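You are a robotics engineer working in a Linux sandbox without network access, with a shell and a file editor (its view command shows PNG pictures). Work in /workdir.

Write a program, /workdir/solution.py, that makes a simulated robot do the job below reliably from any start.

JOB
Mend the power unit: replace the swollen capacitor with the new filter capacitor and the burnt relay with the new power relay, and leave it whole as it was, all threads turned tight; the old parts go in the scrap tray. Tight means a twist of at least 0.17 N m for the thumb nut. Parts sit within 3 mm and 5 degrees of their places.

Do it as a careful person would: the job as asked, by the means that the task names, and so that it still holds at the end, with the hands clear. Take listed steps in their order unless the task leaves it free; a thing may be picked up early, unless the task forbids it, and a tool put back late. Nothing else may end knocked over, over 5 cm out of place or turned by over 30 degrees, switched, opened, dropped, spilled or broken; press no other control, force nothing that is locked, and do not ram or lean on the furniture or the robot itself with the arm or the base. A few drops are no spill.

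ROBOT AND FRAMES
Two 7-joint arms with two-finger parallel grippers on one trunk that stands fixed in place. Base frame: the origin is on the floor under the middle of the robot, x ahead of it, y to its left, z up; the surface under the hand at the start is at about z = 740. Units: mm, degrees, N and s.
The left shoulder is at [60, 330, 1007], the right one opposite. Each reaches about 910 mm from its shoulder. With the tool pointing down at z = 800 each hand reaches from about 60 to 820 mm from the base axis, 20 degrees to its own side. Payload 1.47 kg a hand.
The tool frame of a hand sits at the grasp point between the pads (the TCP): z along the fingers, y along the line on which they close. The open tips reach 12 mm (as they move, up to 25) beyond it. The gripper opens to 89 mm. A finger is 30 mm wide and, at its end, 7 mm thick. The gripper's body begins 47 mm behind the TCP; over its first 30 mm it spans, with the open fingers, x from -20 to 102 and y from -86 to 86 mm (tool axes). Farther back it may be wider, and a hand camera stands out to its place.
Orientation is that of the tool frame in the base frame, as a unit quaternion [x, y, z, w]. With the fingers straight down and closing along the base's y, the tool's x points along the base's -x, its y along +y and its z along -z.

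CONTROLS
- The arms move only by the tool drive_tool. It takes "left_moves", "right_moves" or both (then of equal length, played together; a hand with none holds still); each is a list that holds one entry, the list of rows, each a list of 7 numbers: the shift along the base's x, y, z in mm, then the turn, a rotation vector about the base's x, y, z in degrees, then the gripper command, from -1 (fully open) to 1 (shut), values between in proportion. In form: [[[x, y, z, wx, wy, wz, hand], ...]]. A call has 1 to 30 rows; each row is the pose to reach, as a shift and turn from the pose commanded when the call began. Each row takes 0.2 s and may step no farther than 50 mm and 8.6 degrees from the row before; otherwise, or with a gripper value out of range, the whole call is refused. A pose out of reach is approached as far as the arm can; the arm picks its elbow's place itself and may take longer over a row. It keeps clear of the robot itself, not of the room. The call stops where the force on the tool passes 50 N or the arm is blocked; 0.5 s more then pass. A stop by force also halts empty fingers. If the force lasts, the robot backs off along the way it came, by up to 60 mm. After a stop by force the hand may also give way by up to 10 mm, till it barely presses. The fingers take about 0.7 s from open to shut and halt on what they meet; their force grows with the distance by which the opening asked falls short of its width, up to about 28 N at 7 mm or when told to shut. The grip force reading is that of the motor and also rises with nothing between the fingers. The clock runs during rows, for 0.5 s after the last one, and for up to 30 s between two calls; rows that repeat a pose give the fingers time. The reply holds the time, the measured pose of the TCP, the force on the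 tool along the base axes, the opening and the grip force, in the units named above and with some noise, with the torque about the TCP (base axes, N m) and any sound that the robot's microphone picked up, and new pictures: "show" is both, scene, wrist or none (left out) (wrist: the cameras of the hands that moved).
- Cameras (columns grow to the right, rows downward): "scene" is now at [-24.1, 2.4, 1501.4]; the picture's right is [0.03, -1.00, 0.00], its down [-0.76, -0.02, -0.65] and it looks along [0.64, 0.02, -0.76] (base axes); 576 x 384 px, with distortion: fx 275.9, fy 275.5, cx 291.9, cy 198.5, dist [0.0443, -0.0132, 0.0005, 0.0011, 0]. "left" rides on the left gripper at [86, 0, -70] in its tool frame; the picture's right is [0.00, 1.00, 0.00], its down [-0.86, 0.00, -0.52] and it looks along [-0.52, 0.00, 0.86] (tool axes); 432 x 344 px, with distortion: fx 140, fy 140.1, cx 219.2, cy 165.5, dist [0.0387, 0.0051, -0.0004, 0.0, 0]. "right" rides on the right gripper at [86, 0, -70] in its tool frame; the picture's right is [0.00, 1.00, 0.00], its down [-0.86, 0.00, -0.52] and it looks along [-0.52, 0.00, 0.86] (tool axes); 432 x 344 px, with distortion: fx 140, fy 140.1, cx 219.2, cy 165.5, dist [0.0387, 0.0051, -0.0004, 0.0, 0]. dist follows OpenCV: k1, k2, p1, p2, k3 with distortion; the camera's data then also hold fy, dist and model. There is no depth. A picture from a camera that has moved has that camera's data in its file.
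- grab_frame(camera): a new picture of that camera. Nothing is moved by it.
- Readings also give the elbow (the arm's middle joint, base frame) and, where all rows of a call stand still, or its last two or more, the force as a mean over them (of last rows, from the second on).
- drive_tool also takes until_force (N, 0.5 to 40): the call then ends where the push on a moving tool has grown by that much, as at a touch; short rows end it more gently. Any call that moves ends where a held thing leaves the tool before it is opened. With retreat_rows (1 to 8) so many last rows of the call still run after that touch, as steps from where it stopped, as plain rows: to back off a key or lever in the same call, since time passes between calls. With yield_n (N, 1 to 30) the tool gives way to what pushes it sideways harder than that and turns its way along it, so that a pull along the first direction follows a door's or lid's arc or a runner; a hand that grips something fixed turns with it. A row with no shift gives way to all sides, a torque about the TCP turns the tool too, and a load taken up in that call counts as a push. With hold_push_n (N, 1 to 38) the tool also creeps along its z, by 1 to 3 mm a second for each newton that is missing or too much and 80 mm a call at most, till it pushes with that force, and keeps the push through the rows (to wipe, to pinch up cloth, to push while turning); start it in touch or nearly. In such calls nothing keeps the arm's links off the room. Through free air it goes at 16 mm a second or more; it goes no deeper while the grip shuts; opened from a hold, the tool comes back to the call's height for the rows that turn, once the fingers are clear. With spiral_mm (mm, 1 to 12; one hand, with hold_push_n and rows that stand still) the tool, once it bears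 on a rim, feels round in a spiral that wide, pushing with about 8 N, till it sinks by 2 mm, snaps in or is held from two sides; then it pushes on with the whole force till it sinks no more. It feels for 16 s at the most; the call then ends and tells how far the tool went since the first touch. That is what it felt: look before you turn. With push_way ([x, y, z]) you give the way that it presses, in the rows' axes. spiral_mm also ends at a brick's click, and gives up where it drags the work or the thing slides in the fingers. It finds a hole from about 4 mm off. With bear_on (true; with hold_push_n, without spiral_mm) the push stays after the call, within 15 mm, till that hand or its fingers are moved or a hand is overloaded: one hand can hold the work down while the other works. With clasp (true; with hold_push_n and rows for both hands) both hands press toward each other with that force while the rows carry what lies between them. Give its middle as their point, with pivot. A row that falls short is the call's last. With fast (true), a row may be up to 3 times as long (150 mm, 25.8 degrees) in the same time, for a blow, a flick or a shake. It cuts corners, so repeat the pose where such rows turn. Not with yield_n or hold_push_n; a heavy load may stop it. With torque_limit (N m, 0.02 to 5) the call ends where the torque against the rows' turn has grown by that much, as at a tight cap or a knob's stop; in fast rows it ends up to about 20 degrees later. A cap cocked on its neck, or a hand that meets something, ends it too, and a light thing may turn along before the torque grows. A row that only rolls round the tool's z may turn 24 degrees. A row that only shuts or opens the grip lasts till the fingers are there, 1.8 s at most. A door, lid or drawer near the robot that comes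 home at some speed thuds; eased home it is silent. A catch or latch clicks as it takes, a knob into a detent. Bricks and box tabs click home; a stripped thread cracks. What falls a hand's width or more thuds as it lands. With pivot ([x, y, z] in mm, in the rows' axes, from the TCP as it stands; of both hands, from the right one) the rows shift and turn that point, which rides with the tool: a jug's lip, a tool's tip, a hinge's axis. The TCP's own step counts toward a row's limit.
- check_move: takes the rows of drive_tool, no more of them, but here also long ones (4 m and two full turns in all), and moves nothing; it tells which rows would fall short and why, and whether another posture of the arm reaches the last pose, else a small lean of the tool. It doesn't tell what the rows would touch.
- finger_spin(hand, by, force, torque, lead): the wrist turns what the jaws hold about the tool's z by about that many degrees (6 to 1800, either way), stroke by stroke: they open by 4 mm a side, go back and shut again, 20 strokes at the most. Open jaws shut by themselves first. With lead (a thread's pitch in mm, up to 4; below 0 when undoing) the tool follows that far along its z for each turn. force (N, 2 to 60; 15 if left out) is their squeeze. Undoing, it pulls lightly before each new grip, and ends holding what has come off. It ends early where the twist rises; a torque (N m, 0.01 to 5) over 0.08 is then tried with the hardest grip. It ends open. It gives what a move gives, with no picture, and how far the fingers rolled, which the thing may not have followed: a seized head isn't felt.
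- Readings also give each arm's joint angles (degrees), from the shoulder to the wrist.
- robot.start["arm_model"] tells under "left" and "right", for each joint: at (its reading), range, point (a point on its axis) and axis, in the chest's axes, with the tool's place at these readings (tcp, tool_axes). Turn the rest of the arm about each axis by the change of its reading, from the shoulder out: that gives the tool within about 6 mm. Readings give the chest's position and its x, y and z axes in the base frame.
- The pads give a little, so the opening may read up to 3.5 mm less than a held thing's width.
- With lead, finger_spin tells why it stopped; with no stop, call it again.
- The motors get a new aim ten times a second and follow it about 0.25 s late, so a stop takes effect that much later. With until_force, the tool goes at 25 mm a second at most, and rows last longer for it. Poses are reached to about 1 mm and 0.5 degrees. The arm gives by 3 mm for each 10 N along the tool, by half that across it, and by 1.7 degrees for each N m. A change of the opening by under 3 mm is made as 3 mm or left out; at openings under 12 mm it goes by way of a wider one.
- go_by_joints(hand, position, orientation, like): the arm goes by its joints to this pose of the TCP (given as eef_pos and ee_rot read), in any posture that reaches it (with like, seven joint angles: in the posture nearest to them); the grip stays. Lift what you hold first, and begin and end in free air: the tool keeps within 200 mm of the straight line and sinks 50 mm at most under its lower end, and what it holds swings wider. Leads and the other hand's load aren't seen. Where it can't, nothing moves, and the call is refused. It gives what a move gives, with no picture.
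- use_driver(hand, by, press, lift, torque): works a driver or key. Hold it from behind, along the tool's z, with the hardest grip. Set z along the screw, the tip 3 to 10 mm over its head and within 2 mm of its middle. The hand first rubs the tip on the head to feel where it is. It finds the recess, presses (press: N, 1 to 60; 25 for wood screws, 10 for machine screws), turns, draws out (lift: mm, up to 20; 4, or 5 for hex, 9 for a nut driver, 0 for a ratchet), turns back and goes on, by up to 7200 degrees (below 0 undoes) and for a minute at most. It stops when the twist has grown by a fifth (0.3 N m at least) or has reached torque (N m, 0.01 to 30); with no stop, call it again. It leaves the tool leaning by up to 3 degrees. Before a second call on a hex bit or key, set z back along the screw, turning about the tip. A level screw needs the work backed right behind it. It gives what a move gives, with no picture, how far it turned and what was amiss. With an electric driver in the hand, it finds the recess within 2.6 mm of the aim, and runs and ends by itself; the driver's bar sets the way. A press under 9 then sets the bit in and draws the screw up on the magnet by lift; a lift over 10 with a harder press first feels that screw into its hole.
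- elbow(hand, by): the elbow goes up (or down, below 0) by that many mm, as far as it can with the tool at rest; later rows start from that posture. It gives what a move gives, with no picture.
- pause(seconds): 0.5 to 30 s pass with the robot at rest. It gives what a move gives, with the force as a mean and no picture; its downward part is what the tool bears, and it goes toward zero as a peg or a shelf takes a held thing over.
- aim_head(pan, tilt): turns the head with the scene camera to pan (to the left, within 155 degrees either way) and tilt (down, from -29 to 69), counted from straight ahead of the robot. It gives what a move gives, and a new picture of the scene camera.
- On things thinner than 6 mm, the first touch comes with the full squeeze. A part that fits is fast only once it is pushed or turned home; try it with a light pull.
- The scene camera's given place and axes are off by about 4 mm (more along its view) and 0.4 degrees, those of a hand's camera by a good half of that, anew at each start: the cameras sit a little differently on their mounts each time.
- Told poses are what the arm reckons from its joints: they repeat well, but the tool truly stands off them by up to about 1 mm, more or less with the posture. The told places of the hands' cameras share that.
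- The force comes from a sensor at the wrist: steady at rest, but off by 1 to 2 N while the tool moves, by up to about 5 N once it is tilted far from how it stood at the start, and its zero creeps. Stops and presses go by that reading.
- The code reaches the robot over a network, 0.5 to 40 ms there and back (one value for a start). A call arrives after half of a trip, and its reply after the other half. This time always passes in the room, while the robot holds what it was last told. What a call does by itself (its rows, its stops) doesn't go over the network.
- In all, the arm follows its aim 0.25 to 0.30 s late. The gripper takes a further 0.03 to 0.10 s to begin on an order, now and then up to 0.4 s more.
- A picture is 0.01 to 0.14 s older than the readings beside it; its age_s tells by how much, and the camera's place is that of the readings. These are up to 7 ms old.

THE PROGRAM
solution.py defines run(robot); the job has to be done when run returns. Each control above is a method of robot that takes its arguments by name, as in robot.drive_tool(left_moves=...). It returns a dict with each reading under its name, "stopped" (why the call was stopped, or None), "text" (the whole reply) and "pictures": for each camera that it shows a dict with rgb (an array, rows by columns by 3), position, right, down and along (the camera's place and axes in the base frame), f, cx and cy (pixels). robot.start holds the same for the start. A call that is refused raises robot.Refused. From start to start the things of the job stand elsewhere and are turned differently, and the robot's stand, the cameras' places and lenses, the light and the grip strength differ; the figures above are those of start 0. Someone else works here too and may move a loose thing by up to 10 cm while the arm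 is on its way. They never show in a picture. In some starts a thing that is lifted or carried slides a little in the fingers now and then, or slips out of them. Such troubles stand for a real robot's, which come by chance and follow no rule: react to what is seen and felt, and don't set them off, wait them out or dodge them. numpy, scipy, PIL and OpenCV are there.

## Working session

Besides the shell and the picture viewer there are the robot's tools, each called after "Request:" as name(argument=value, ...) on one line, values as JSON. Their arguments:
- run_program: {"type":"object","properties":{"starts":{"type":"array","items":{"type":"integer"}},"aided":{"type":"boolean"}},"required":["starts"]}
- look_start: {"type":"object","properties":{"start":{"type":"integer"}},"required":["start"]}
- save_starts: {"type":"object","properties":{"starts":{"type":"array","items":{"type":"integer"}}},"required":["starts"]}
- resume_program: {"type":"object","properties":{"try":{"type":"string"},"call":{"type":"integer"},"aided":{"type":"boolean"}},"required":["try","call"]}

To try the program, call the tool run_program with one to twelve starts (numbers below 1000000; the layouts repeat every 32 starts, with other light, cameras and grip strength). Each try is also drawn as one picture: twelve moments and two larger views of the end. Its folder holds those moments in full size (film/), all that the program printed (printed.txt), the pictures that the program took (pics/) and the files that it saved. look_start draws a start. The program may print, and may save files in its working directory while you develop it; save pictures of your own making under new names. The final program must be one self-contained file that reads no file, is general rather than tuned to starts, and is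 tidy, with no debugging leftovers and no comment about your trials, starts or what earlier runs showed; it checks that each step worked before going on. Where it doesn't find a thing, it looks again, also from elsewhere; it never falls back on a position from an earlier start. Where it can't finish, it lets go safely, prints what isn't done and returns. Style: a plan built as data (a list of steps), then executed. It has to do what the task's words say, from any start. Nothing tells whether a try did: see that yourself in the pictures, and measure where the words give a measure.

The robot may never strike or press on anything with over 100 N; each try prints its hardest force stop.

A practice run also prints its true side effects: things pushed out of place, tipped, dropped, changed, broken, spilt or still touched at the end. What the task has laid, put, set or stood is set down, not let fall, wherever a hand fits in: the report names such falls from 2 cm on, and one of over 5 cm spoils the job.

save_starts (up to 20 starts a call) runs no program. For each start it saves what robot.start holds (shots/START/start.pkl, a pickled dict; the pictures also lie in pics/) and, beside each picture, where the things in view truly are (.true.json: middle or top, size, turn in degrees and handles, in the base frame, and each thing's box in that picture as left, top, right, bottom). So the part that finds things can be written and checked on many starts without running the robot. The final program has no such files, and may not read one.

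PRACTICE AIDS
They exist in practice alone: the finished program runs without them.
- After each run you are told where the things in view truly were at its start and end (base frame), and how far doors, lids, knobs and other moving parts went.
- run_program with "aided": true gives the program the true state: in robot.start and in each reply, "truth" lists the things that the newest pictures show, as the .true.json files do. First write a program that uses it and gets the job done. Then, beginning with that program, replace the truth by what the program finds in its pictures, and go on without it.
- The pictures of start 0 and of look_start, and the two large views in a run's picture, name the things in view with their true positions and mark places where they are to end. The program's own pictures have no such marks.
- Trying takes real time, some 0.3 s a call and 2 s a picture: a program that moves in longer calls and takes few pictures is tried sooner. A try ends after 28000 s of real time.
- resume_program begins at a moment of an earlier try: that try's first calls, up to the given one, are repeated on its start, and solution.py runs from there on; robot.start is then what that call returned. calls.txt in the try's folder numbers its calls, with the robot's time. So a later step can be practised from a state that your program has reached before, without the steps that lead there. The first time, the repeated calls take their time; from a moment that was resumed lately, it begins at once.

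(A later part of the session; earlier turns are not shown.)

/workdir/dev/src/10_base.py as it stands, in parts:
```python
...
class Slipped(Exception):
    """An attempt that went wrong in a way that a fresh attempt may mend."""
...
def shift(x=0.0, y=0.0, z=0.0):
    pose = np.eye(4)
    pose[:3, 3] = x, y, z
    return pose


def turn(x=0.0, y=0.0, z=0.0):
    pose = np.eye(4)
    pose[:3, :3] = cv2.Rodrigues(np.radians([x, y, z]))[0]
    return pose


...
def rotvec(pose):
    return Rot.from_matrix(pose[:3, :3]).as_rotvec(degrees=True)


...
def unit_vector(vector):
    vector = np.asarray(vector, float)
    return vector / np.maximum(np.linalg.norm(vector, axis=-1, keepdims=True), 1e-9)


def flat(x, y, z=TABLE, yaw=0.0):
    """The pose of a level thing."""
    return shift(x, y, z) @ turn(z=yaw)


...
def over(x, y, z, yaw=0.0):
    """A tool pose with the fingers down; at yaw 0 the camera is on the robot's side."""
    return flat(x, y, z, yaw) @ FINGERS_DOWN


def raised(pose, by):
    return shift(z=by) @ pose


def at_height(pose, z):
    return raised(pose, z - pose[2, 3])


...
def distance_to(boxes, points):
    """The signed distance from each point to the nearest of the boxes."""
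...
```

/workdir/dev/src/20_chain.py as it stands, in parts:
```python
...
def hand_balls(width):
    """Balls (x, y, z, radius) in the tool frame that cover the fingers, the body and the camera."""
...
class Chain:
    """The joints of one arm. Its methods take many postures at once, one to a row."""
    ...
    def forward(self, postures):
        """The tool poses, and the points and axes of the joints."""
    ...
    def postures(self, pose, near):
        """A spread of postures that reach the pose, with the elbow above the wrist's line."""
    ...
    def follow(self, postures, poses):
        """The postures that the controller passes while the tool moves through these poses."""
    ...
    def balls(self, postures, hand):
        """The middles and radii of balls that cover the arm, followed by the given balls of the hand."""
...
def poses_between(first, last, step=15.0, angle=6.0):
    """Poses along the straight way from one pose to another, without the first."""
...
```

```bash
cd /workdir
cat > dev/src/30_arm.py <<'EOF'
# ---------------------------------------------------------------- moving an arm

class Arm:
    """One arm: its latest readings, and moves that keep it clear of the room."""

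    LINK_MARGIN = 18.0

    def __init__(self, rig, side):
        self.rig, self.side = rig, side
        self.chain = Chain(rig.reply, side)
        self.aim = self.pose
        self.command = -1.0
        self.load = np.zeros((0, 4))
        self.mount = NOMINAL_MOUNT

    def _reading(self, name):
        return self.rig.reply[f"{self.side}_{name}"]

    @property
    def pose(self):
        pose = shift(*self._reading("eef_pos"))
        pose[:3, :3] = Rot.from_quat(self._reading("ee_rot")).as_matrix()
        return pose

    @property
    def joints(self):
        return np.array(self._reading("joint angles"))

    @property
    def width(self):
        return self._reading("width")

    @property
    def force(self):
        return np.array(self.rig.reply.get(f"{self.side}_mean force", self._reading("force")))

    @property
    def twist(self):
        return float(np.array(self._reading("ft_torque")) @ self.pose[:3, 2])

    @property
    def other(self):
        return self.rig.left if self.side == "right" else self.rig.right

    def look(self):
        picture = self.rig.robot.grab_frame(camera=self.side)["pictures"][self.side]
        return View(picture, self.pose @ self.mount, self)

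    def move(self, goal, step=30.0, hold=0, **options):
        """Go straight to a pose. Tells why the move was stopped, or None."""
        poses = poses_between(self.aim, goal, step, 7.5)
        while poses:
            now, poses = poses[:24], poses[24:]
            rows = [[*(pose - self.aim)[:3, 3], *rotvec(pose @ inv(self.aim)), self.command] for pose in now]
            rows += rows[-1:] * (0 if poses else hold)
            stopped = self.rig.call("drive_tool", **{self.side + "_moves": [np.array(rows).tolist()]}, **options)
            if stopped and "row's line" in stopped:
                way = (now[-1] - self.aim)[:3, 3]
                share = np.clip((self.pose - self.aim)[:3, 3] @ way / max(way @ way, 1e-9), 0, 1)
                self.aim = shift(*way * share) @ self.aim
            elif stopped or any("out of reach" in key for key in self.rig.reply):
                self.aim = self.pose
                stopped = stopped or "out of reach"
            else:
                self.aim = now[-1]
            if stopped:
                return stopped
        return None

    def go(self, goal, step=30.0, hold=0):
        """A straight move through free air."""
        stopped = self.move(goal, step, hold)
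        if stopped:
            raise Slipped(f"the {self.side} hand was stopped: {stopped}")

    def feel(self, goal, force=4.0, step=5.0):
        """Go toward a pose till something is touched. Tells how many mm of the way were left."""
        stopped = self.move(goal, step, until_force=force)
        if stopped and "force on the tool changed" not in stopped:
            raise Slipped(f"the {self.side} hand was stopped: {stopped}")
        return float(np.linalg.norm((goal - self.pose)[:3, 3])) if stopped else 0.0

    def rest(self, rows=3):
        """Stand still for a moment, which gives the force as a mean."""
        self.move(self.aim, hold=rows - 1)

    def open(self, width=OPEN):
        self.command = float(np.clip(1 - 2 * width / OPEN, -1, 1))
        self.move(self.aim)
        if abs(self.width - width) > 2.5:
            self.rest()
        self.load = np.zeros((0, 4))

    def shut(self):
        self.command = 1.0
        self.move(self.aim)
        self.rest(2)
        return self.width

    def spin(self, **options):
        stopped = self.rig.call("finger_spin", hand=self.side, **options)
        self.aim = self.pose
        self.command = 1.0 if self._reading("gripper_force") > 8 else 1 - 2 * self.width / OPEN
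        return stopped or ""

    def clearance(self, postures, boxes, width=None, shun_other=False):
        """How far each posture stays from the boxes; the links count as padded by their margin."""
        hand = np.vstack([hand_balls(self.width if width is None else width), self.load])
        middles, radii = self.chain.balls(postures.reshape(-1, 7), hand)
        radii = radii + self.LINK_MARGIN * (np.arange(len(radii)) < len(radii) - len(hand))
        gaps = distance_to(boxes, middles) - radii
        if shun_other:
            others, sizes = self.other.chain.balls(self.other.joints, hand_balls(self.other.width))
            others, sizes = others[0, sizes > 10], sizes[sizes > 10]
            apart = np.linalg.norm(middles[:, :, None] - others, axis=-1) - sizes
            gaps = np.minimum(gaps, apart.min(-1) - radii - 10)
        return gaps.min(-1).reshape(postures.shape[:-1])

    def postures_for(self, poses, boxes=None, width=None):
        """Postures for the first pose from which the others can be reached in straight moves, best first."""
        boxes = self.rig.room() if boxes is None else boxes
        firsts = self.chain.postures(poses[0], self.joints)
        if not len(firsts):
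            return firsts
        way = [pose for a, b in zip(poses, poses[1:]) for pose in poses_between(a, b, 25, 10)]
        paths = self.chain.follow(firsts, [poses[0]] + way)
        gap, play = self.clearance(paths, boxes, width).min(1), self.chain.play(paths).min(1)
        merit = (np.minimum(gap, 35) + np.minimum(play, 25) + 0.6 * np.minimum(np.abs(paths[..., 5]).min(1), 25)
                 + 0.6 * np.minimum(paths[..., 3].min(1), 45) - 0.12 * np.abs(firsts[:, 2])
                 - 0.04 * np.abs(firsts[:, 4]) - 0.04 * np.abs(firsts - self.joints).sum(1))
        order = np.argsort(-merit)
        return firsts[order][(gap[order] > 0) & (play[order] > 7)]

    def _route(self, goal, boxes):
        """Postures that lead to the goal posture without coming near anything, or None."""
        start = self.joints
        ends = self.clearance(np.array([start, goal]), boxes, shun_other=True)
        shares = np.linspace(0, 1, 14)[:, None]
        random = np.random.default_rng(0)
        for spread in (0, 8, 16, 28, 40):
            vias = (start + goal) / 2 + spread * random.normal(size=(60 if spread else 1, 7))
            vias = vias[self.chain.play(vias) > 3]
            if not len(vias):
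                continue
            paths = np.concatenate([start + shares * (vias - start)[:, None],
                                    vias[:, None] + shares * (goal - vias)[:, None]], 1)
            along = np.linspace(0, 1, paths.shape[1])
            needed = np.minimum(12, np.minimum(ends[0] - 1 + 15 * along, ends[1] - 1 + 15 * (1 - along)))
            free = (self.clearance(paths, boxes, shun_other=True) >= needed).all(1)
            if free.any():
                detours = np.linalg.norm(vias - (start + goal) / 2, axis=1)
                return [vias[free][detours[free].argmin()], goal] if spread else [goal]
        return None

    def travel(self, pose, then=(), width=None):
        """Go to a pose in free air, in a posture that also suits the straight moves to follow."""
        boxes = self.rig.room() + self.rig.things()
        for goal in self.postures_for([pose, *then], width=width)[:6]:
            route = self._route(goal, boxes)
            if route:
                break
        else:
            raise Slipped(f"the {self.side} arm has no free way to {np.round(pose[:3, 3])}")
        for target in route:
            start = self.joints
            legs = int(np.ceil(np.max(np.abs(target - start) / [25, 20, 30, 25, 60, 40, 120]) + 1e-6))
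            for leg in range(1, legs + 1):
                posture = start + (target - start) * leg / legs
                last = leg == legs and target is route[-1]
                self._by_joints(pose if last else self.chain.forward(posture)[0][0], posture)

    def _by_joints(self, pose, posture):
        try:
            stopped = self.rig.call("go_by_joints", hand=self.side, position=pose[:3, 3].tolist(),
                                    orientation=Rot.from_matrix(pose[:3, :3]).as_quat().tolist(),
                                    like=posture.tolist())
        except self.rig.robot.Refused as refusal:
            raise Slipped(f"the {self.side} arm's move was refused: {refusal}") from None
        self.aim = self.pose if stopped else pose
        if stopped:
            raise Slipped(f"the {self.side} hand was stopped: {stopped}")


EOF
cat > dev/src/25_view.py <<'EOF'
# ---------------------------------------------------------------- pictures

NOMINAL_MOUNT = shift(86, 0, -70) @ turn(y=-31.12) @ turn(z=90)


class View:
    """A picture and the pose of the camera that took it (x right, y down, z along the view)."""

    def __init__(self, picture, pose=None, arm=None):
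        self.rgb = np.asarray(picture["rgb"], np.float32)
        self.lens = np.array([[picture["f"], 0, picture["cx"]], [0, picture.get("fy", picture["f"]), picture["cy"]],
                              [0, 0, 1]])
        self.dist = np.array(picture.get("dist", np.zeros(5)), float)
        if pose is None:
            pose = shift(*picture["position"])
            pose[:3, :3] = np.array([picture["right"], picture["down"], picture["along"]]).T
        self.pose = pose
        self.tool, self.width = (arm.pose, arm.width) if arm else (None, None)

    @property
    def eye(self):
        return self.pose[:3, 3]

    def pixels(self, points, pose=None):
        """Where points of the base frame show in the picture."""
        pose = self.pose if pose is None else pose
        local = (np.asarray(points, float) - pose[:3, 3]) @ pose[:3, :3]
        x, y = np.moveaxis(np.clip(local[..., :2] / np.maximum(local[..., 2:], 1.0), -3, 3), -1, 0)
        k1, k2, p1, p2, k3 = self.dist
        r2 = x * x + y * y
        scale = 1 + np.minimum(r2, 4) * (k1 + np.minimum(r2, 4) * (k2 + k3 * r2))
        bent = np.stack([x * scale + 2 * p1 * x * y + p2 * (r2 + 2 * x * x),
                         y * scale + p1 * (r2 + 2 * y * y) + 2 * p2 * x * y], -1)
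        return bent * self.lens.diagonal()[:2] + self.lens[:2, 2]

    def rays(self, pixels):
        pixels = np.asarray(pixels, float)
        straight = cv2.undistortPoints(pixels.reshape(-1, 1, 2), self.lens, self.dist).reshape(pixels.shape)
        return unit_vector(np.concatenate([straight, np.ones_like(straight[..., :1])], -1)) @ self.pose[:3, :3].T

    def on_level(self, pixels, z):
        """The points at height z that show at these pixels."""
        rays = self.rays(pixels)
        return self.eye + rays * (z - self.eye[2]) / np.minimum(rays[..., 2:], -1e-3)


EOF
cat > dev/build.sh <<'EOF'
#!/bin/bash
cd /workdir; cat dev/src/*.py "$@" > solution.py; python3 -c "import ast;ast.parse(open('solution.py').read())"
EOF
chmod +x dev/build.sh
cat > dev/e9.py <<'EOF'
import pickle
np.set_printoptions(precision=1,suppress=True,linewidth=200)
class Rig:
    def __init__(s,robot):
        s.robot=robot; s.reply=robot.start; s.left=Arm(s,'left'); s.right=Arm(s,'right')
        s.unit=flat(615,80)
    def call(s,name,**kw):
        s.reply=getattr(s.robot,name)(**kw)
        ex={k:v for k,v in s.reply.items() if 'joints allow' not in k and not k.startswith(('left_','right_','chest','head','time','text','pictures','truth','stopped','arm_model'))}
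        if name=='go_by_joints': print(s.reply['time_s'],kw['hand'],np.array(s.reply[kw['hand']+'_joint angles']),np.array(s.reply[kw['hand']+'_joint angles'])-kw['like'])
        if ex or s.reply['stopped']: print(name,ex,s.reply['stopped'])
        return s.reply['stopped']
    def room(s):
        U=s.unit
        return [box(U,(-1500,800),(400,700),(-740,1500)),box(U,(-440,600),(-1500,-445),(-740,115)),box(U,(185,400),(-300,130),(0,270))]
    def things(s):
        U=s.unit
        return [box(U,(-225,600),(-395,362),(-40,0)),box(U,(-67,67),(-95,95),(0,96))]
def shot(arm,name):
    rep=arm.rig.robot.grab_frame(camera=arm.side); p=rep['pictures'][arm.side]
    T={t['name']:t for t in rep.get('truth',[])}
    pickle.dump(dict(pic=p,truth=T,tool=arm.pose,w=arm.width,other=arm.other.pose,ow=arm.other.width),open(name+'.pkl','wb'))
    cv2.imwrite(name+'.png',p['rgb'][...,::-1]); return T
def run(robot):
    g=Rig(robot); L,R=g.left,g.right
    R.travel(over(380,-250,1050))
    L.travel(over(590,230,1070)); shot(L,'survey')
    for n,name,c,az,w,head,over_a in [('c','filter capacitor',(683,349,755),-145,30,22,11),('r','power relay',(520,245,753),-159,26,19,10)]:
        P=flat(*c,az)   # x = pins direction, origin = middle of the whole length
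        foot=head-10.0  # where the body ends on the pin side
        off=foot-over_a+15
        G=P@turn(x=180)@shift(off,0,c[2]-747.5-25)
        L.open(); L.travel(raised(G,110),[G]); L.go(raised(G,45),hold=1); shot(L,n+'0'); L.open(55); print('feel',L.feel(G)); shot(L,n+'1'); print('w',L.shut()); L.go(raised(G,110),step=15); T=shot(L,n+'2'); print(T.get(name))
        inhand=inv(G)@P
        H=flat(475,60,900,60)@turn(y=25)
        L.travel(H@inv(inhand)); shot(L,n+'3')
        depth=2*head-10-over_a-2.5
        B=H@shift(-head+depth-25,0,0)@turn(y=90)@turn(z=90)
        R.open(50); R.travel(B@shift(z=-60),[B]); shot(R,n+'4'); shot(L,n+'5'); print('feel',R.feel(B),R.force,L.force,(R.pose-B)[:3,3]); print('w',R.shut(),R.force,L.force); shot(R,n+'6'); shot(L,n+'7')
        L.open(50); print(R.force,L.force); L.go(L.aim@shift(z=-50)); T=shot(L,n+'8'); shot(R,n+'9'); print(T.get(name),R.pose[:3,3])
        L.travel(over(400,230,1050))
        R.travel(over(470,-100,900)); T=shot(R,n+'a'); print(T.get(name),R.pose[:3,3])
        R.feel(over(470 if n=='r' else 540,-60,760)) if False else None
        R.travel(over(558 if n=='c' else 470,-181 if n=='c' else -40,850),[over(470,-40,770)]); R.feel(at_height(R.aim,770)); R.open(50); R.go(at_height(R.aim,900)); R.travel(over(380,-250,1050))
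EOF
dev/build.sh dev/e9.py; python3 -c "
exec(open('solution.py').read()); print(NOMINAL_MOUNT.round(3)*100)"
```

```text
[[    0.    -85.6   -51.7  8600. ]
 [  100.      0.      0.      0. ]
 [    0.    -51.7    85.6 -7000. ]
 [    0.      0.      0.    100. ]]
```

Request:
run_program(starts=[0], aided=true)

```text
start 0: the program ran to its end; ended at 119 s after 103 calls; force stops 0; side effects: none; picture: runs/011_start0/film.png
truly, at the start (base frame, mm): vented guard middle [615.0, 32.0, 795.0], turned -90.0 degrees; filter capacitor middle [683.0, 349.0, 755.0], turned -145.0 degrees; power relay middle [520.0, 245.0, 753.0], turned -159.0 degrees; thumb nut middle [615.0, 32.0, 829.0], turned -90.0 degrees; burnt relay middle [584.0, 32.0, 788.0], turned -90.0 degrees; psu scrap top [558.0, -181.0, 744.0], turned -19.0 degrees; scrap tray middle [558.0, -181.0, 751.0], turned -19.0 degrees; power unit middle [615.0, 80.0, 785.0], turned -90.0 degrees
truly, at the end (base frame, mm): vented guard middle [615.0, 32.0, 795.0], turned -90.0 degrees; filter capacitor middle [531.0, -181.0, 759.0], turned 91.0 degrees; power relay middle [470.0, -41.0, 759.0], turned 90.0 degrees; thumb nut middle [615.0, 32.0, 829.0], turned -90.0 degrees; swollen capacitor middle [646.0, 32.0, 791.0], turned -90.0 degrees; burnt relay middle [584.0, 32.0, 788.0], turned -90.0 degrees; psu scrap top [559.0, -180.0, 744.0], turned -19.0 degrees; scrap tray middle [559.0, -180.0, 751.0], turned -19.0 degrees; microfibre cloth middle [573.0, -512.0, 853.0], its own corners [[480.0, -414.0, 853.0], [474.0, -600.0, 853.0], [660.0, -607.0, 853.0], [666.0, -421.0, 853.0]], 100% lying open; power unit middle [615.0, 80.0, 785.0], turned -90.0 degrees; spares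 holder middle [702.0, 265.0, 747.0], turned -92.0 degrees
_top_z': [850.0, 876.0]}
80.9 left [ 21.2   7.3  -5.3 121.1  14.7  55.6 -41.6] [ 3.9 -0.  -4.   0.1  0.6  0.2 -0.5]
83.7 left [ 22.2  11.   -1.7 114.5  28.3  62.1  65.4] [ 3.3  0.  -3.5 -0.1  0.5  0.3 -0.4]
85.8 right [  68.7  -36.7  -43.1  137.6  -10.5   51.7 -149.1] [-0.3  0.2  0.2  0.   0.2  0.  -0.3]
87.1 right [  88.2  -40.1  -59.6  144.9   -7.3   22.8 -146.4] [ 0.1 -0.2 -0.   0.  -0.8  0.3  0.5]
88.4 right [ 107.   -42.9  -75.3  152.1   -0.7   -6.3 -146.2] [-0.2  0.   0.5 -0.1  1.5  0.3 -1.1]
89.7 right [ 126.4  -44.   -93.3  159.5   -1.6  -35.6 -139.3] [ 0.1  1.9 -1.3  0.  -3.7  0.1  3.9]
feel 0.0 [-0.5 -0.3  0.2] [-0.3 -0.7 -0.8] [ 0.  -0.4 -0. ]
w 26.0 [-0.3  0.2  0.2] [-0.1 -1.1 -1.1]
[-0.3 -0.1  0.1] [-0.1 -0.8 -0.8]
{'name': 'power relay', 'centre': [475.0, 60.0, 900.0], 'size': [26.0, 26.0, 38.0], 'yaw': 60.0, 'tilt': 65, 'foot_top_z': [880.0, 920.0]} [462.4  37.3 912.4]
98.3 left [  1.2  -6.4   9.6 113.4  29.   75.2  90.1] [ 1.1 -0.2 -1.   0.2 -0.2 -0.2  0.4]
99.5 left [-20.5 -21.5  24.2 117.1  32.2  81.2 112.8] [-0.2 -0.3  0.   0.4  0.3 -0.1 -0.1]
100.7 left [-39.3 -35.5  37.  120.3  33.9  86.8 137.1] [ 1.4  0.7 -0.7  0.  -0.8 -0.5  0.9]
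101.9 left [-59.9 -50.   51.  124.   36.6  92.3 160.5] [ 1.2  1.2 -0.3  0.2 -0.9 -0.9  1.1]
103.1 right [ 122.2  -37.2  -84.4  143.8    1.9  -20.4 -144.9] [-0.1 -0.2  0.4 -0.2  1.6  0.5 -1.5]
104.3 right [  99.7  -26.9  -64.6  138.6   -2.1   -2.4 -143.6] [ 0.5 -0.3 -0.8 -0.2 -2.3  0.2  1.6]
105.5 right [  76.5  -16.3  -43.2  133.6    0.2   15.5 -147.1] [ 0.4 -0.1 -0.5  0.1  0.  -0.2 -0. ]
106.7 right [  52.    -5.8  -20.7  128.3    0.    34.  -149. ] [-1.   0.   0.9 -0.  -0.1 -0.  -0.1]
107.9 right [  30.9    4.6   -1.6  123.     0.2   52.5 -150.8] [ 1.   0.  -1.  -0.1  0.1  0.2 -0. ]
{'name': 'power relay', 'centre': [470.0, -100.0, 871.0], 'size': [26.0, 26.0, 38.0], 'yaw': 90.0, 'tilt': 0, 'foot_top_z': [851.0, 890.0]} [469.4 -99.8 899.8]
109.7 right [  34.1   14.7    1.2  119.    -0.3   46.5 -144.5] [-2.1  0.1  2.1 -0.  -0.6  0.1  0.5]
drive_tool {} stopped in row 14 (right hand): the force on the tool changed by as much as was asked; the commanded pose now lies on the row's line, as far along as the tool got
117.2 right [  29.7   -4.6    1.2  120.7   -4.4   62.7 -147.2] [-8.7 -0.1  8.3  0.   1.1 -0.2 -0.9]
118.3 right [  43.8  -19.4  -16.8  125.7  -10.2   71.7 -148.4] [-0.8 -0.1  0.6  0.3  0.2 -0.3 -0.1]
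119.3 right [  49.8  -34.1  -27.1  130.3  -14.9   80.7 -150.7] [-0.9 -0.1  0.6  0.3  0.4 -0.4 -0.3]
```

```bash
cd /workdir && ls && ls dev dev/src runs && cat dev/build.sh && cat dev/src/10_base.py dev/src/20_chain.py
```

```text
dev
pics
runs
shots
solution.py
start0
v
dev:
build.sh
e1.py
e2.py
e3.py
e4.py
e5.py
e6.py
e7.py
e8.py
e9.py
geo.py
kin.py
lib0.py
mont.py
src

dev/src:
10_base.py
20_chain.py
25_view.py
30_arm.py

runs:
003_start0
004_start0
005_start0
006_start0
007_start0
008_start0
009_start0
010_start0
011_start0
#!/bin/bash
cd /workdir; cat dev/src/*.py "$@" > solution.py; python3 -c "import ast;ast.parse(open('solution.py').read())"
"""Mend the power unit: swap its capacitor and its relay, then close it up again.

The right hand opens the unit, pulls the old parts and plugs in the new ones.
The new parts lie on their sides, so the left hand lifts each one by its pin end
and offers it to the right hand, which takes it by the head.

Lengths are in mm, angles in degrees, forces in N; poses are 4 x 4 matrices.
"""
from collections import namedtuple

import cv2
import numpy as np
from scipy.spatial.transform import Rotation as Rot

TABLE = 740.0


class Failed(Exception):
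    """A step that can't be finished."""


class Slipped(Exception):
    """An attempt that went wrong in a way that a fresh attempt may mend."""


# ---------------------------------------------------------------- poses

def shift(x=0.0, y=0.0, z=0.0):
    pose = np.eye(4)
    pose[:3, 3] = x, y, z
    return pose


def turn(x=0.0, y=0.0, z=0.0):
    pose = np.eye(4)
    pose[:3, :3] = cv2.Rodrigues(np.radians([x, y, z]))[0]
    return pose


def inv(pose):
    return np.linalg.inv(pose)


def carry(pose, points):
    return np.asarray(points, float) @ pose[:3, :3].T + pose[:3, 3]


def rotvec(pose):
    return Rot.from_matrix(pose[:3, :3]).as_rotvec(degrees=True)


def heading(vector):
    return float(np.degrees(np.arctan2(vector[1], vector[0])))


def wrap(angle, period=360.0):
    return (angle + period / 2) % period - period / 2


def unit_vector(vector):
    vector = np.asarray(vector, float)
    return vector / np.maximum(np.linalg.norm(vector, axis=-1, keepdims=True), 1e-9)


def flat(x, y, z=TABLE, yaw=0.0):
    """The pose of a level thing."""
    return shift(x, y, z) @ turn(z=yaw)


FINGERS_DOWN = turn(y=180)


def over(x, y, z, yaw=0.0):
    """A tool pose with the fingers down; at yaw 0 the camera is on the robot's side."""
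    return flat(x, y, z, yaw) @ FINGERS_DOWN


def raised(pose, by):
    return shift(z=by) @ pose


def at_height(pose, z):
    return raised(pose, z - pose[2, 3])


Box = namedtuple("Box", "pose half")


def box(pose, x, y, z):
    """The box that spans these ranges in the frame of the pose."""
    low, high = np.array([x, y, z], float).T
    return Box(pose @ shift(*(low + high) / 2), (high - low) / 2)


def distance_to(boxes, points):
    """The signed distance from each point to the nearest of the boxes."""
    nearest = np.full(points.shape[:-1], 1e4)
    for pose, half in boxes:
        beyond = np.abs((points - pose[:3, 3]) @ pose[:3, :3]) - half
        gap = np.linalg.norm(np.maximum(beyond, 0), axis=-1) + np.minimum(beyond.max(-1), 0)
        nearest = np.minimum(nearest, gap)
    return nearest


# ---------------------------------------------------------------- arm geometry

OPEN = 89.0
FINGER_HALF = 15.0


def tip_reach(width):
    """How far the fingertips stand beyond the TCP at this opening."""
    return float(np.interp(width, [0, 22, 36, 45, 60, 75, 89], [24.6, 25.4, 24.7, 23.7, 21.1, 17.2, 12.3]))


def hand_balls(width):
    """Balls (x, y, z, radius) in the tool frame that cover the fingers, the body and the camera."""
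    tip, half = tip_reach(width), width / 2
    balls = [(0, 0, -90, 46), (0, 0, -140, 48), (86, 0, -70, 26), (50, 0, -100, 24)]
    for side in (-1, 1):
        balls += [(x, side * (half + 4), tip - back, 5) for x in (-10, 0, 10) for back in (5, 13, 21, 29)]
        balls += [(0, side * (half + 12), tip - 44, 15), (0, side * (half + 24), tip - 62, 19),
                  (0, side * 36, -85, 36)]
    return np.array(balls, float)


class Chain:
    """The joints of one arm. Its methods take many postures at once, one to a row."""

    def __init__(self, start, side):
        model = start["arm_model"][side]
        chest = np.eye(4)
        chest[:3, :3], chest[:3, 3] = np.array(start["chest axes"]).T, start["chest position"]
        self.zero = np.array(model["at"])
        self.low, self.high = np.array(model["range"]).T
        self.points = carry(chest, model["point"])
        self.axes = unit_vector(model["axis"]) @ chest[:3, :3].T
        self.tool = np.eye(4)
        self.tool[:3, :3] = Rot.from_matrix(np.array(model["tool_axes"]).T).as_matrix()
        self.tool[:3, 3] = model["tcp"]
        self.tool = chest @ self.tool
        self.cross = np.array([np.cross(np.eye(3), axis) for axis in self.axes])

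    def forward(self, postures):
        """The tool poses, and the points and axes of the joints."""
        angles = np.radians(np.atleast_2d(postures) - self.zero)[..., None, None]
        turns = np.eye(3) + np.sin(angles) * self.cross + (1 - np.cos(angles)) * (self.cross @ self.cross)
        links = np.tile(np.eye(4), turns.shape[:2] + (1, 1))
        links[..., :3, :3] = turns
        links[..., :3, 3] = self.points - np.einsum("njab,jb->nja", turns, self.points)
        for joint in range(1, 7):
            links[:, joint] = links[:, joint - 1] @ links[:, joint]
        points = np.einsum("njab,jb->nja", links[..., :3, :3], self.points) + links[..., :3, 3]
        axes = np.einsum("njab,jb->nja", links[..., :3, :3], self.axes)
        return links[:, 6] @ self.tool, points, axes

    def _toward(self, postures, pose, damping):
        """The least change of the joints that leads toward the pose, and how far off the tool is."""
        tools, points, axes = self.forward(postures)
        lever = 200.0
        jacobian = np.concatenate([np.cross(axes, tools[:, None, :3, 3] - points), lever * axes], -1)
        off = np.c_[pose[:3, 3] - tools[:, :3, 3],
                    lever * Rot.from_matrix(pose[:3, :3] @ tools[:, :3, :3].transpose(0, 2, 1)).as_rotvec()]
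        normal = jacobian.transpose(0, 2, 1) @ jacobian + damping ** 2 * np.eye(6)
        change = (jacobian @ np.linalg.solve(normal, off[..., None]))[..., 0]
        return np.degrees(change), np.linalg.norm(off, axis=1)

    def postures(self, pose, near):
        """A spread of postures that reach the pose, with the elbow above the wrist's line."""
        bearing = heading(pose[:3, 3] - self.points[0]) * np.sign(self.axes[0, 2])
        found = np.array([near] + [[bearing - 0.6 * swivel, 35, swivel, 90, wrist, 70, near[6]]
                                   for swivel in range(-120, 121, 15) for wrist in (-70, 0, 70)], float)
        for _ in range(28):
            change, off = self._toward(found, pose, 8.0)
            found += change * np.minimum(1, 25 / (np.abs(change).max(1, keepdims=True) + 1e-9))
        found = wrap(found)
        return found[(off < 0.5) & (self.play(found) > 3)]

    def follow(self, postures, poses):
        """The postures that the controller passes while the tool moves through these poses."""
        postures, path = np.atleast_2d(postures).astype(float), []
        for pose in poses:
            for _ in range(2):
                change, off = self._toward(postures, pose, 2.0)
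                postures = postures + np.clip(change, -15, 15)
            path.append(np.where(off[:, None] < 3, postures, self.high))
        return np.stack(path, 1)

    def play(self, postures):
        """How far the joint nearest to its end is from that end."""
        return np.minimum(postures - self.low, self.high - postures).min(-1)

    def balls(self, postures, hand):
        """The middles and radii of balls that cover the arm, followed by the given balls of the hand."""
        tools, points, axes = self.forward(postures)
        shoulder, elbow, wrist, flange = points[:, 0], points[:, 3], points[:, 5], points[:, 6]
        forearm = axes[:, 4] * np.sign(np.sum(axes[:, 4] * (wrist - elbow), 1, keepdims=True))
        links = [((shoulder + elbow) / 2, 68), (elbow - 20 * axes[:, 3], 55), (elbow + 68 * axes[:, 3], 58),
                 (wrist - 325 * forearm + 30 * axes[:, 3], 55), (wrist - 220 * forearm, 55),
                 (wrist - 140 * forearm, 52), (wrist - 25 * forearm + 50 * axes[:, 5], 48),
                 (wrist - 25 * forearm - 50 * axes[:, 5], 48), (flange - 110 * tools[:, :3, 2], 55),
                 (flange - 40 * tools[:, :3, 2], 50)]
        held = hand[:, :3] @ tools[:, :3, :3].transpose(0, 2, 1) + tools[:, None, :3, 3]
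        middles = np.concatenate([np.stack([middle for middle, _ in links], 1), held], 1)
        return middles, np.r_[[radius for _, radius in links], hand[:, 3]]


def poses_between(first, last, step=15.0, angle=6.0):
    """Poses along the straight way from one pose to another, without the first."""
    way, spin = last[:3, 3] - first[:3, 3], rotvec(last @ inv(first))
    count = max(1, int(np.ceil(max(np.linalg.norm(way) / step, np.linalg.norm(spin) / angle) - 1e-6)))
    poses = []
    for share in np.arange(1, count + 1) / count:
        pose = turn(*spin * share) @ first
        pose[:3, 3] = first[:3, 3] + way * share
        poses.append(pose)
    return poses
```

```bash
cd /workdir && cat dev/src/25_view.py dev/src/30_arm.py && cat dev/e9.py
```

```text
# ---------------------------------------------------------------- pictures

NOMINAL_MOUNT = shift(86, 0, -70) @ turn(y=-31.12) @ turn(z=90)


class View:
    """A picture and the pose of the camera that took it (x right, y down, z along the view)."""

    def __init__(self, picture, pose=None, arm=None):
        self.rgb = np.asarray(picture["rgb"], np.float32)
        self.lens = np.array([[picture["f"], 0, picture["cx"]], [0, picture.get("fy", picture["f"]), picture["cy"]],
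                              [0, 0, 1]])
        self.dist = np.array(picture.get("dist", np.zeros(5)), float)
        if pose is None:
            pose = shift(*picture["position"])
            pose[:3, :3] = np.array([picture["right"], picture["down"], picture["along"]]).T
        self.pose = pose
        self.tool, self.width = (arm.pose, arm.width) if arm else (None, None)

    @property
    def eye(self):
        return self.pose[:3, 3]

    def pixels(self, points, pose=None):
        """Where points of the base frame show in the picture."""
        pose = self.pose if pose is None else pose
        local = (np.asarray(points, float) - pose[:3, 3]) @ pose[:3, :3]
        x, y = np.moveaxis(np.clip(local[..., :2] / np.maximum(local[..., 2:], 1.0), -3, 3), -1, 0)
        k1, k2, p1, p2, k3 = self.dist
        r2 = x * x + y * y
        scale = 1 + np.minimum(r2, 4) * (k1 + np.minimum(r2, 4) * (k2 + k3 * r2))
        bent = np.stack([x * scale + 2 * p1 * x * y + p2 * (r2 + 2 * x * x),
                         y * scale + p1 * (r2 + 2 * y * y) + 2 * p2 * x * y], -1)
        return bent * self.lens.diagonal()[:2] + self.lens[:2, 2]

    def rays(self, pixels):
        pixels = np.asarray(pixels, float)
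        straight = cv2.undistortPoints(pixels.reshape(-1, 1, 2), self.lens, self.dist).reshape(pixels.shape)
        return unit_vector(np.concatenate([straight, np.ones_like(straight[..., :1])], -1)) @ self.pose[:3, :3].T

    def on_level(self, pixels, z):
        """The points at height z that show at these pixels."""
        rays = self.rays(pixels)
        return self.eye + rays * (z - self.eye[2]) / np.minimum(rays[..., 2:], -1e-3)


# ---------------------------------------------------------------- moving an arm

class Arm:
    """One arm: its latest readings, and moves that keep it clear of the room."""

    LINK_MARGIN = 18.0

    def __init__(self, rig, side):
        self.rig, self.side = rig, side
        self.chain = Chain(rig.reply, side)
        self.aim = self.pose
        self.command = -1.0
        self.load = np.zeros((0, 4))
        self.mount = NOMINAL_MOUNT

    def _reading(self, name):
        return self.rig.reply[f"{self.side}_{name}"]

    @property
    def pose(self):
        pose = shift(*self._reading("eef_pos"))
        pose[:3, :3] = Rot.from_quat(self._reading("ee_rot")).as_matrix()
        return pose

    @property
    def joints(self):
        return np.array(self._reading("joint angles"))

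    @property
    def width(self):
        return self._reading("width")

    @property
    def force(self):
        return np.array(self.rig.reply.get(f"{self.side}_mean force", self._reading("force")))

    @property
    def twist(self):
        return float(np.array(self._reading("ft_torque")) @ self.pose[:3, 2])

    @property
    def other(self):
        return self.rig.left if self.side == "right" else self.rig.right

    def look(self):
        picture = self.rig.robot.grab_frame(camera=self.side)["pictures"][self.side]
        return View(picture, self.pose @ self.mount, self)

    def move(self, goal, step=30.0, hold=0, **options):
        """Go straight to a pose. Tells why the move was stopped, or None."""
        poses = poses_between(self.aim, goal, step, 7.5)
        while poses:
            now, poses = poses[:24], poses[24:]
            rows = [[*(pose - self.aim)[:3, 3], *rotvec(pose @ inv(self.aim)), self.command] for pose in now]
            rows += rows[-1:] * (0 if poses else hold)
            stopped = self.rig.call("drive_tool", **{self.side + "_moves": [np.array(rows).tolist()]}, **options)
            if stopped and "row's line" in stopped:
                way = (now[-1] - self.aim)[:3, 3]
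                share = np.clip((self.pose - self.aim)[:3, 3] @ way / max(way @ way, 1e-9), 0, 1)
                self.aim = shift(*way * share) @ self.aim
            elif stopped or any("out of reach" in key for key in self.rig.reply):
                self.aim = self.pose
                stopped = stopped or "out of reach"
            else:
                self.aim = now[-1]
            if stopped:
                return stopped
        return None

    def go(self, goal, step=30.0, hold=0):
        """A straight move through free air."""
        stopped = self.move(goal, step, hold)
        if stopped:
            raise Slipped(f"the {self.side} hand was stopped: {stopped}")

    def feel(self, goal, force=4.0, step=5.0):
        """Go toward a pose till something is touched. Tells how many mm of the way were left."""
        stopped = self.move(goal, step, until_force=force)
        if stopped and "force on the tool changed" not in stopped:
            raise Slipped(f"the {self.side} hand was stopped: {stopped}")
        return float(np.linalg.norm((goal - self.pose)[:3, 3])) if stopped else 0.0

    def rest(self, rows=3):
        """Stand still for a moment, which gives the force as a mean."""
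        self.move(self.aim, hold=rows - 1)

    def open(self, width=OPEN):
        self.command = float(np.clip(1 - 2 * width / OPEN, -1, 1))
        self.move(self.aim)
        if abs(self.width - width) > 2.5:
            self.rest()
        self.load = np.zeros((0, 4))

    def shut(self):
        self.command = 1.0
        self.move(self.aim)
        self.rest(2)
        return self.width

    def spin(self, **options):
        stopped = self.rig.call("finger_spin", hand=self.side, **options)
        self.aim = self.pose
        self.command = 1.0 if self._reading("gripper_force") > 8 else 1 - 2 * self.width / OPEN
        return stopped or ""

    def clearance(self, postures, boxes, width=None, shun_other=False):
        """How far each posture stays from the boxes; the links count as padded by their margin."""
        hand = np.vstack([hand_balls(self.width if width is None else width), self.load])
        middles, radii = self.chain.balls(postures.reshape(-1, 7), hand)
        radii = radii + self.LINK_MARGIN * (np.arange(len(radii)) < len(radii) - len(hand))
        gaps = distance_to(boxes, middles) - radii
        if shun_other:
            others, sizes = self.other.chain.balls(self.other.joints, hand_balls(self.other.width))
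            others, sizes = others[0, sizes > 10], sizes[sizes > 10]
            apart = np.linalg.norm(middles[:, :, None] - others, axis=-1) - sizes
            gaps = np.minimum(gaps, apart.min(-1) - radii - 10)
        return gaps.min(-1).reshape(postures.shape[:-1])

    def postures_for(self, poses, boxes=None, width=None):
        """Postures for the first pose from which the others can be reached in straight moves, best first."""
        boxes = self.rig.room() if boxes is None else boxes
        firsts = self.chain.postures(poses[0], self.joints)
        if not len(firsts):
            return firsts
        way = [pose for a, b in zip(poses, poses[1:]) for pose in poses_between(a, b, 25, 10)]
        paths = self.chain.follow(firsts, [poses[0]] + way)
        gap, play = self.clearance(paths, boxes, width).min(1), self.chain.play(paths).min(1)
        merit = (np.minimum(gap, 35) + np.minimum(play, 25) + 0.6 * np.minimum(np.abs(paths[..., 5]).min(1), 25)
                 + 0.6 * np.minimum(paths[..., 3].min(1), 45) - 0.12 * np.abs(firsts[:, 2])
                 - 0.04 * np.abs(firsts[:, 4]) - 0.04 * np.abs(firsts - self.joints).sum(1))
        order = np.argsort(-merit)
        return firsts[order][(gap[order] > 0) & (play[order] > 7)]

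    def _route(self, goal, boxes):
        """Postures that lead to the goal posture without coming near anything, or None."""
        start = self.joints
        ends = self.clearance(np.array([start, goal]), boxes, shun_other=True)
        shares = np.linspace(0, 1, 14)[:, None]
        random = np.random.default_rng(0)
        for spread in (0, 8, 16, 28, 40):
            vias = (start + goal) / 2 + spread * random.normal(size=(60 if spread else 1, 7))
            vias = vias[self.chain.play(vias) > 3]
            if not len(vias):
                continue
            paths = np.concatenate([start + shares * (vias - start)[:, None],
                                    vias[:, None] + shares * (goal - vias)[:, None]], 1)
            along = np.linspace(0, 1, paths.shape[1])
            needed = np.minimum(12, np.minimum(ends[0] - 1 + 15 * along, ends[1] - 1 + 15 * (1 - along)))
            free = (self.clearance(paths, boxes, shun_other=True) >= needed).all(1)
            if free.any():
                detours = np.linalg.norm(vias - (start + goal) / 2, axis=1)
                return [vias[free][detours[free].argmin()], goal] if spread else [goal]
        return None

    def travel(self, pose, then=(), width=None):
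        """Go to a pose in free air, in a posture that also suits the straight moves to follow."""
        boxes = self.rig.room() + self.rig.things()
        for goal in self.postures_for([pose, *then], width=width)[:6]:
            route = self._route(goal, boxes)
            if route:
                break
        else:
            raise Slipped(f"the {self.side} arm has no free way to {np.round(pose[:3, 3])}")
        for target in route:
            start = self.joints
            legs = int(np.ceil(np.max(np.abs(target - start) / [25, 20, 30, 25, 60, 40, 120]) + 1e-6))
            for leg in range(1, legs + 1):
                posture = start + (target - start) * leg / legs
                last = leg == legs and target is route[-1]
                self._by_joints(pose if last else self.chain.forward(posture)[0][0], posture)

    def _by_joints(self, pose, posture):
        try:
            stopped = self.rig.call("go_by_joints", hand=self.side, position=pose[:3, 3].tolist(),
                                    orientation=Rot.from_matrix(pose[:3, :3]).as_quat().tolist(),
                                    like=posture.tolist())
        except self.rig.robot.Refused as refusal:
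            raise Slipped(f"the {self.side} arm's move was refused: {refusal}") from None
        self.aim = self.pose if stopped else pose
        if stopped:
            raise Slipped(f"the {self.side} hand was stopped: {stopped}")


import pickle
np.set_printoptions(precision=1,suppress=True,linewidth=200)
class Rig:
    def __init__(s,robot):
        s.robot=robot; s.reply=robot.start; s.left=Arm(s,'left'); s.right=Arm(s,'right')
        s.unit=flat(615,80)
    def call(s,name,**kw):
        s.reply=getattr(s.robot,name)(**kw)
        ex={k:v for k,v in s.reply.items() if 'joints allow' not in k and not k.startswith(('left_','right_','chest','head','time','text','pictures','truth','stopped','arm_model'))}
        if name=='go_by_joints': print(s.reply['time_s'],kw['hand'],np.array(s.reply[kw['hand']+'_joint angles']),np.array(s.reply[kw['hand']+'_joint angles'])-kw['like'])
        if ex or s.reply['stopped']: print(name,ex,s.reply['stopped'])
        return s.reply['stopped']
    def room(s):
        U=s.unit
        return [box(U,(-1500,800),(400,700),(-740,1500)),box(U,(-440,600),(-1500,-445),(-740,115)),box(U,(185,400),(-300,130),(0,270))]
    def things(s):
        U=s.unit
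        return [box(U,(-225,600),(-395,362),(-40,0)),box(U,(-67,67),(-95,95),(0,96))]
def shot(arm,name):
    rep=arm.rig.robot.grab_frame(camera=arm.side); p=rep['pictures'][arm.side]
    T={t['name']:t for t in rep.get('truth',[])}
    pickle.dump(dict(pic=p,truth=T,tool=arm.pose,w=arm.width,other=arm.other.pose,ow=arm.other.width),open(name+'.pkl','wb'))
    cv2.imwrite(name+'.png',p['rgb'][...,::-1]); return T
def run(robot):
    g=Rig(robot); L,R=g.left,g.right
    R.travel(over(380,-250,1050))
    L.travel(over(590,230,1070)); shot(L,'survey')
    for n,name,c,az,w,head,over_a in [('c','filter capacitor',(683,349,755),-145,30,22,11),('r','power relay',(520,245,753),-159,26,19,10)]:
        P=flat(*c,az)   # x = pins direction, origin = middle of the whole length
        foot=head-10.0  # where the body ends on the pin side
        off=foot-over_a+15
        G=P@turn(x=180)@shift(off,0,c[2]-747.5-25)
        L.open(); L.travel(raised(G,110),[G]); L.go(raised(G,45),hold=1); shot(L,n+'0'); L.open(55); print('feel',L.feel(G)); shot(L,n+'1'); print('w',L.shut()); L.go(raised(G,110),step=15); T=shot(L,n+'2'); print(T.get(name))
        inhand=inv(G)@P
        H=flat(475,60,900,60)@turn(y=25)
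        L.travel(H@inv(inhand)); shot(L,n+'3')
        depth=2*head-10-over_a-2.5
        B=H@shift(-head+depth-25,0,0)@turn(y=90)@turn(z=90)
        R.open(50); R.travel(B@shift(z=-60),[B]); shot(R,n+'4'); shot(L,n+'5'); print('feel',R.feel(B),R.force,L.force,(R.pose-B)[:3,3]); print('w',R.shut(),R.force,L.force); shot(R,n+'6'); shot(L,n+'7')
        L.open(50); print(R.force,L.force); L.go(L.aim@shift(z=-50)); T=shot(L,n+'8'); shot(R,n+'9'); print(T.get(name),R.pose[:3,3])
        L.travel(over(400,230,1050))
        R.travel(over(470,-100,900)); T=shot(R,n+'a'); print(T.get(name),R.pose[:3,3])
        R.feel(over(470 if n=='r' else 540,-60,760)) if False else None
        R.travel(over(558 if n=='c' else 470,-181 if n=='c' else -40,850),[over(470,-40,770)]); R.feel(at_height(R.aim,770)); R.open(50); R.go(at_height(R.aim,900)); R.travel(over(380,-250,1050))
```

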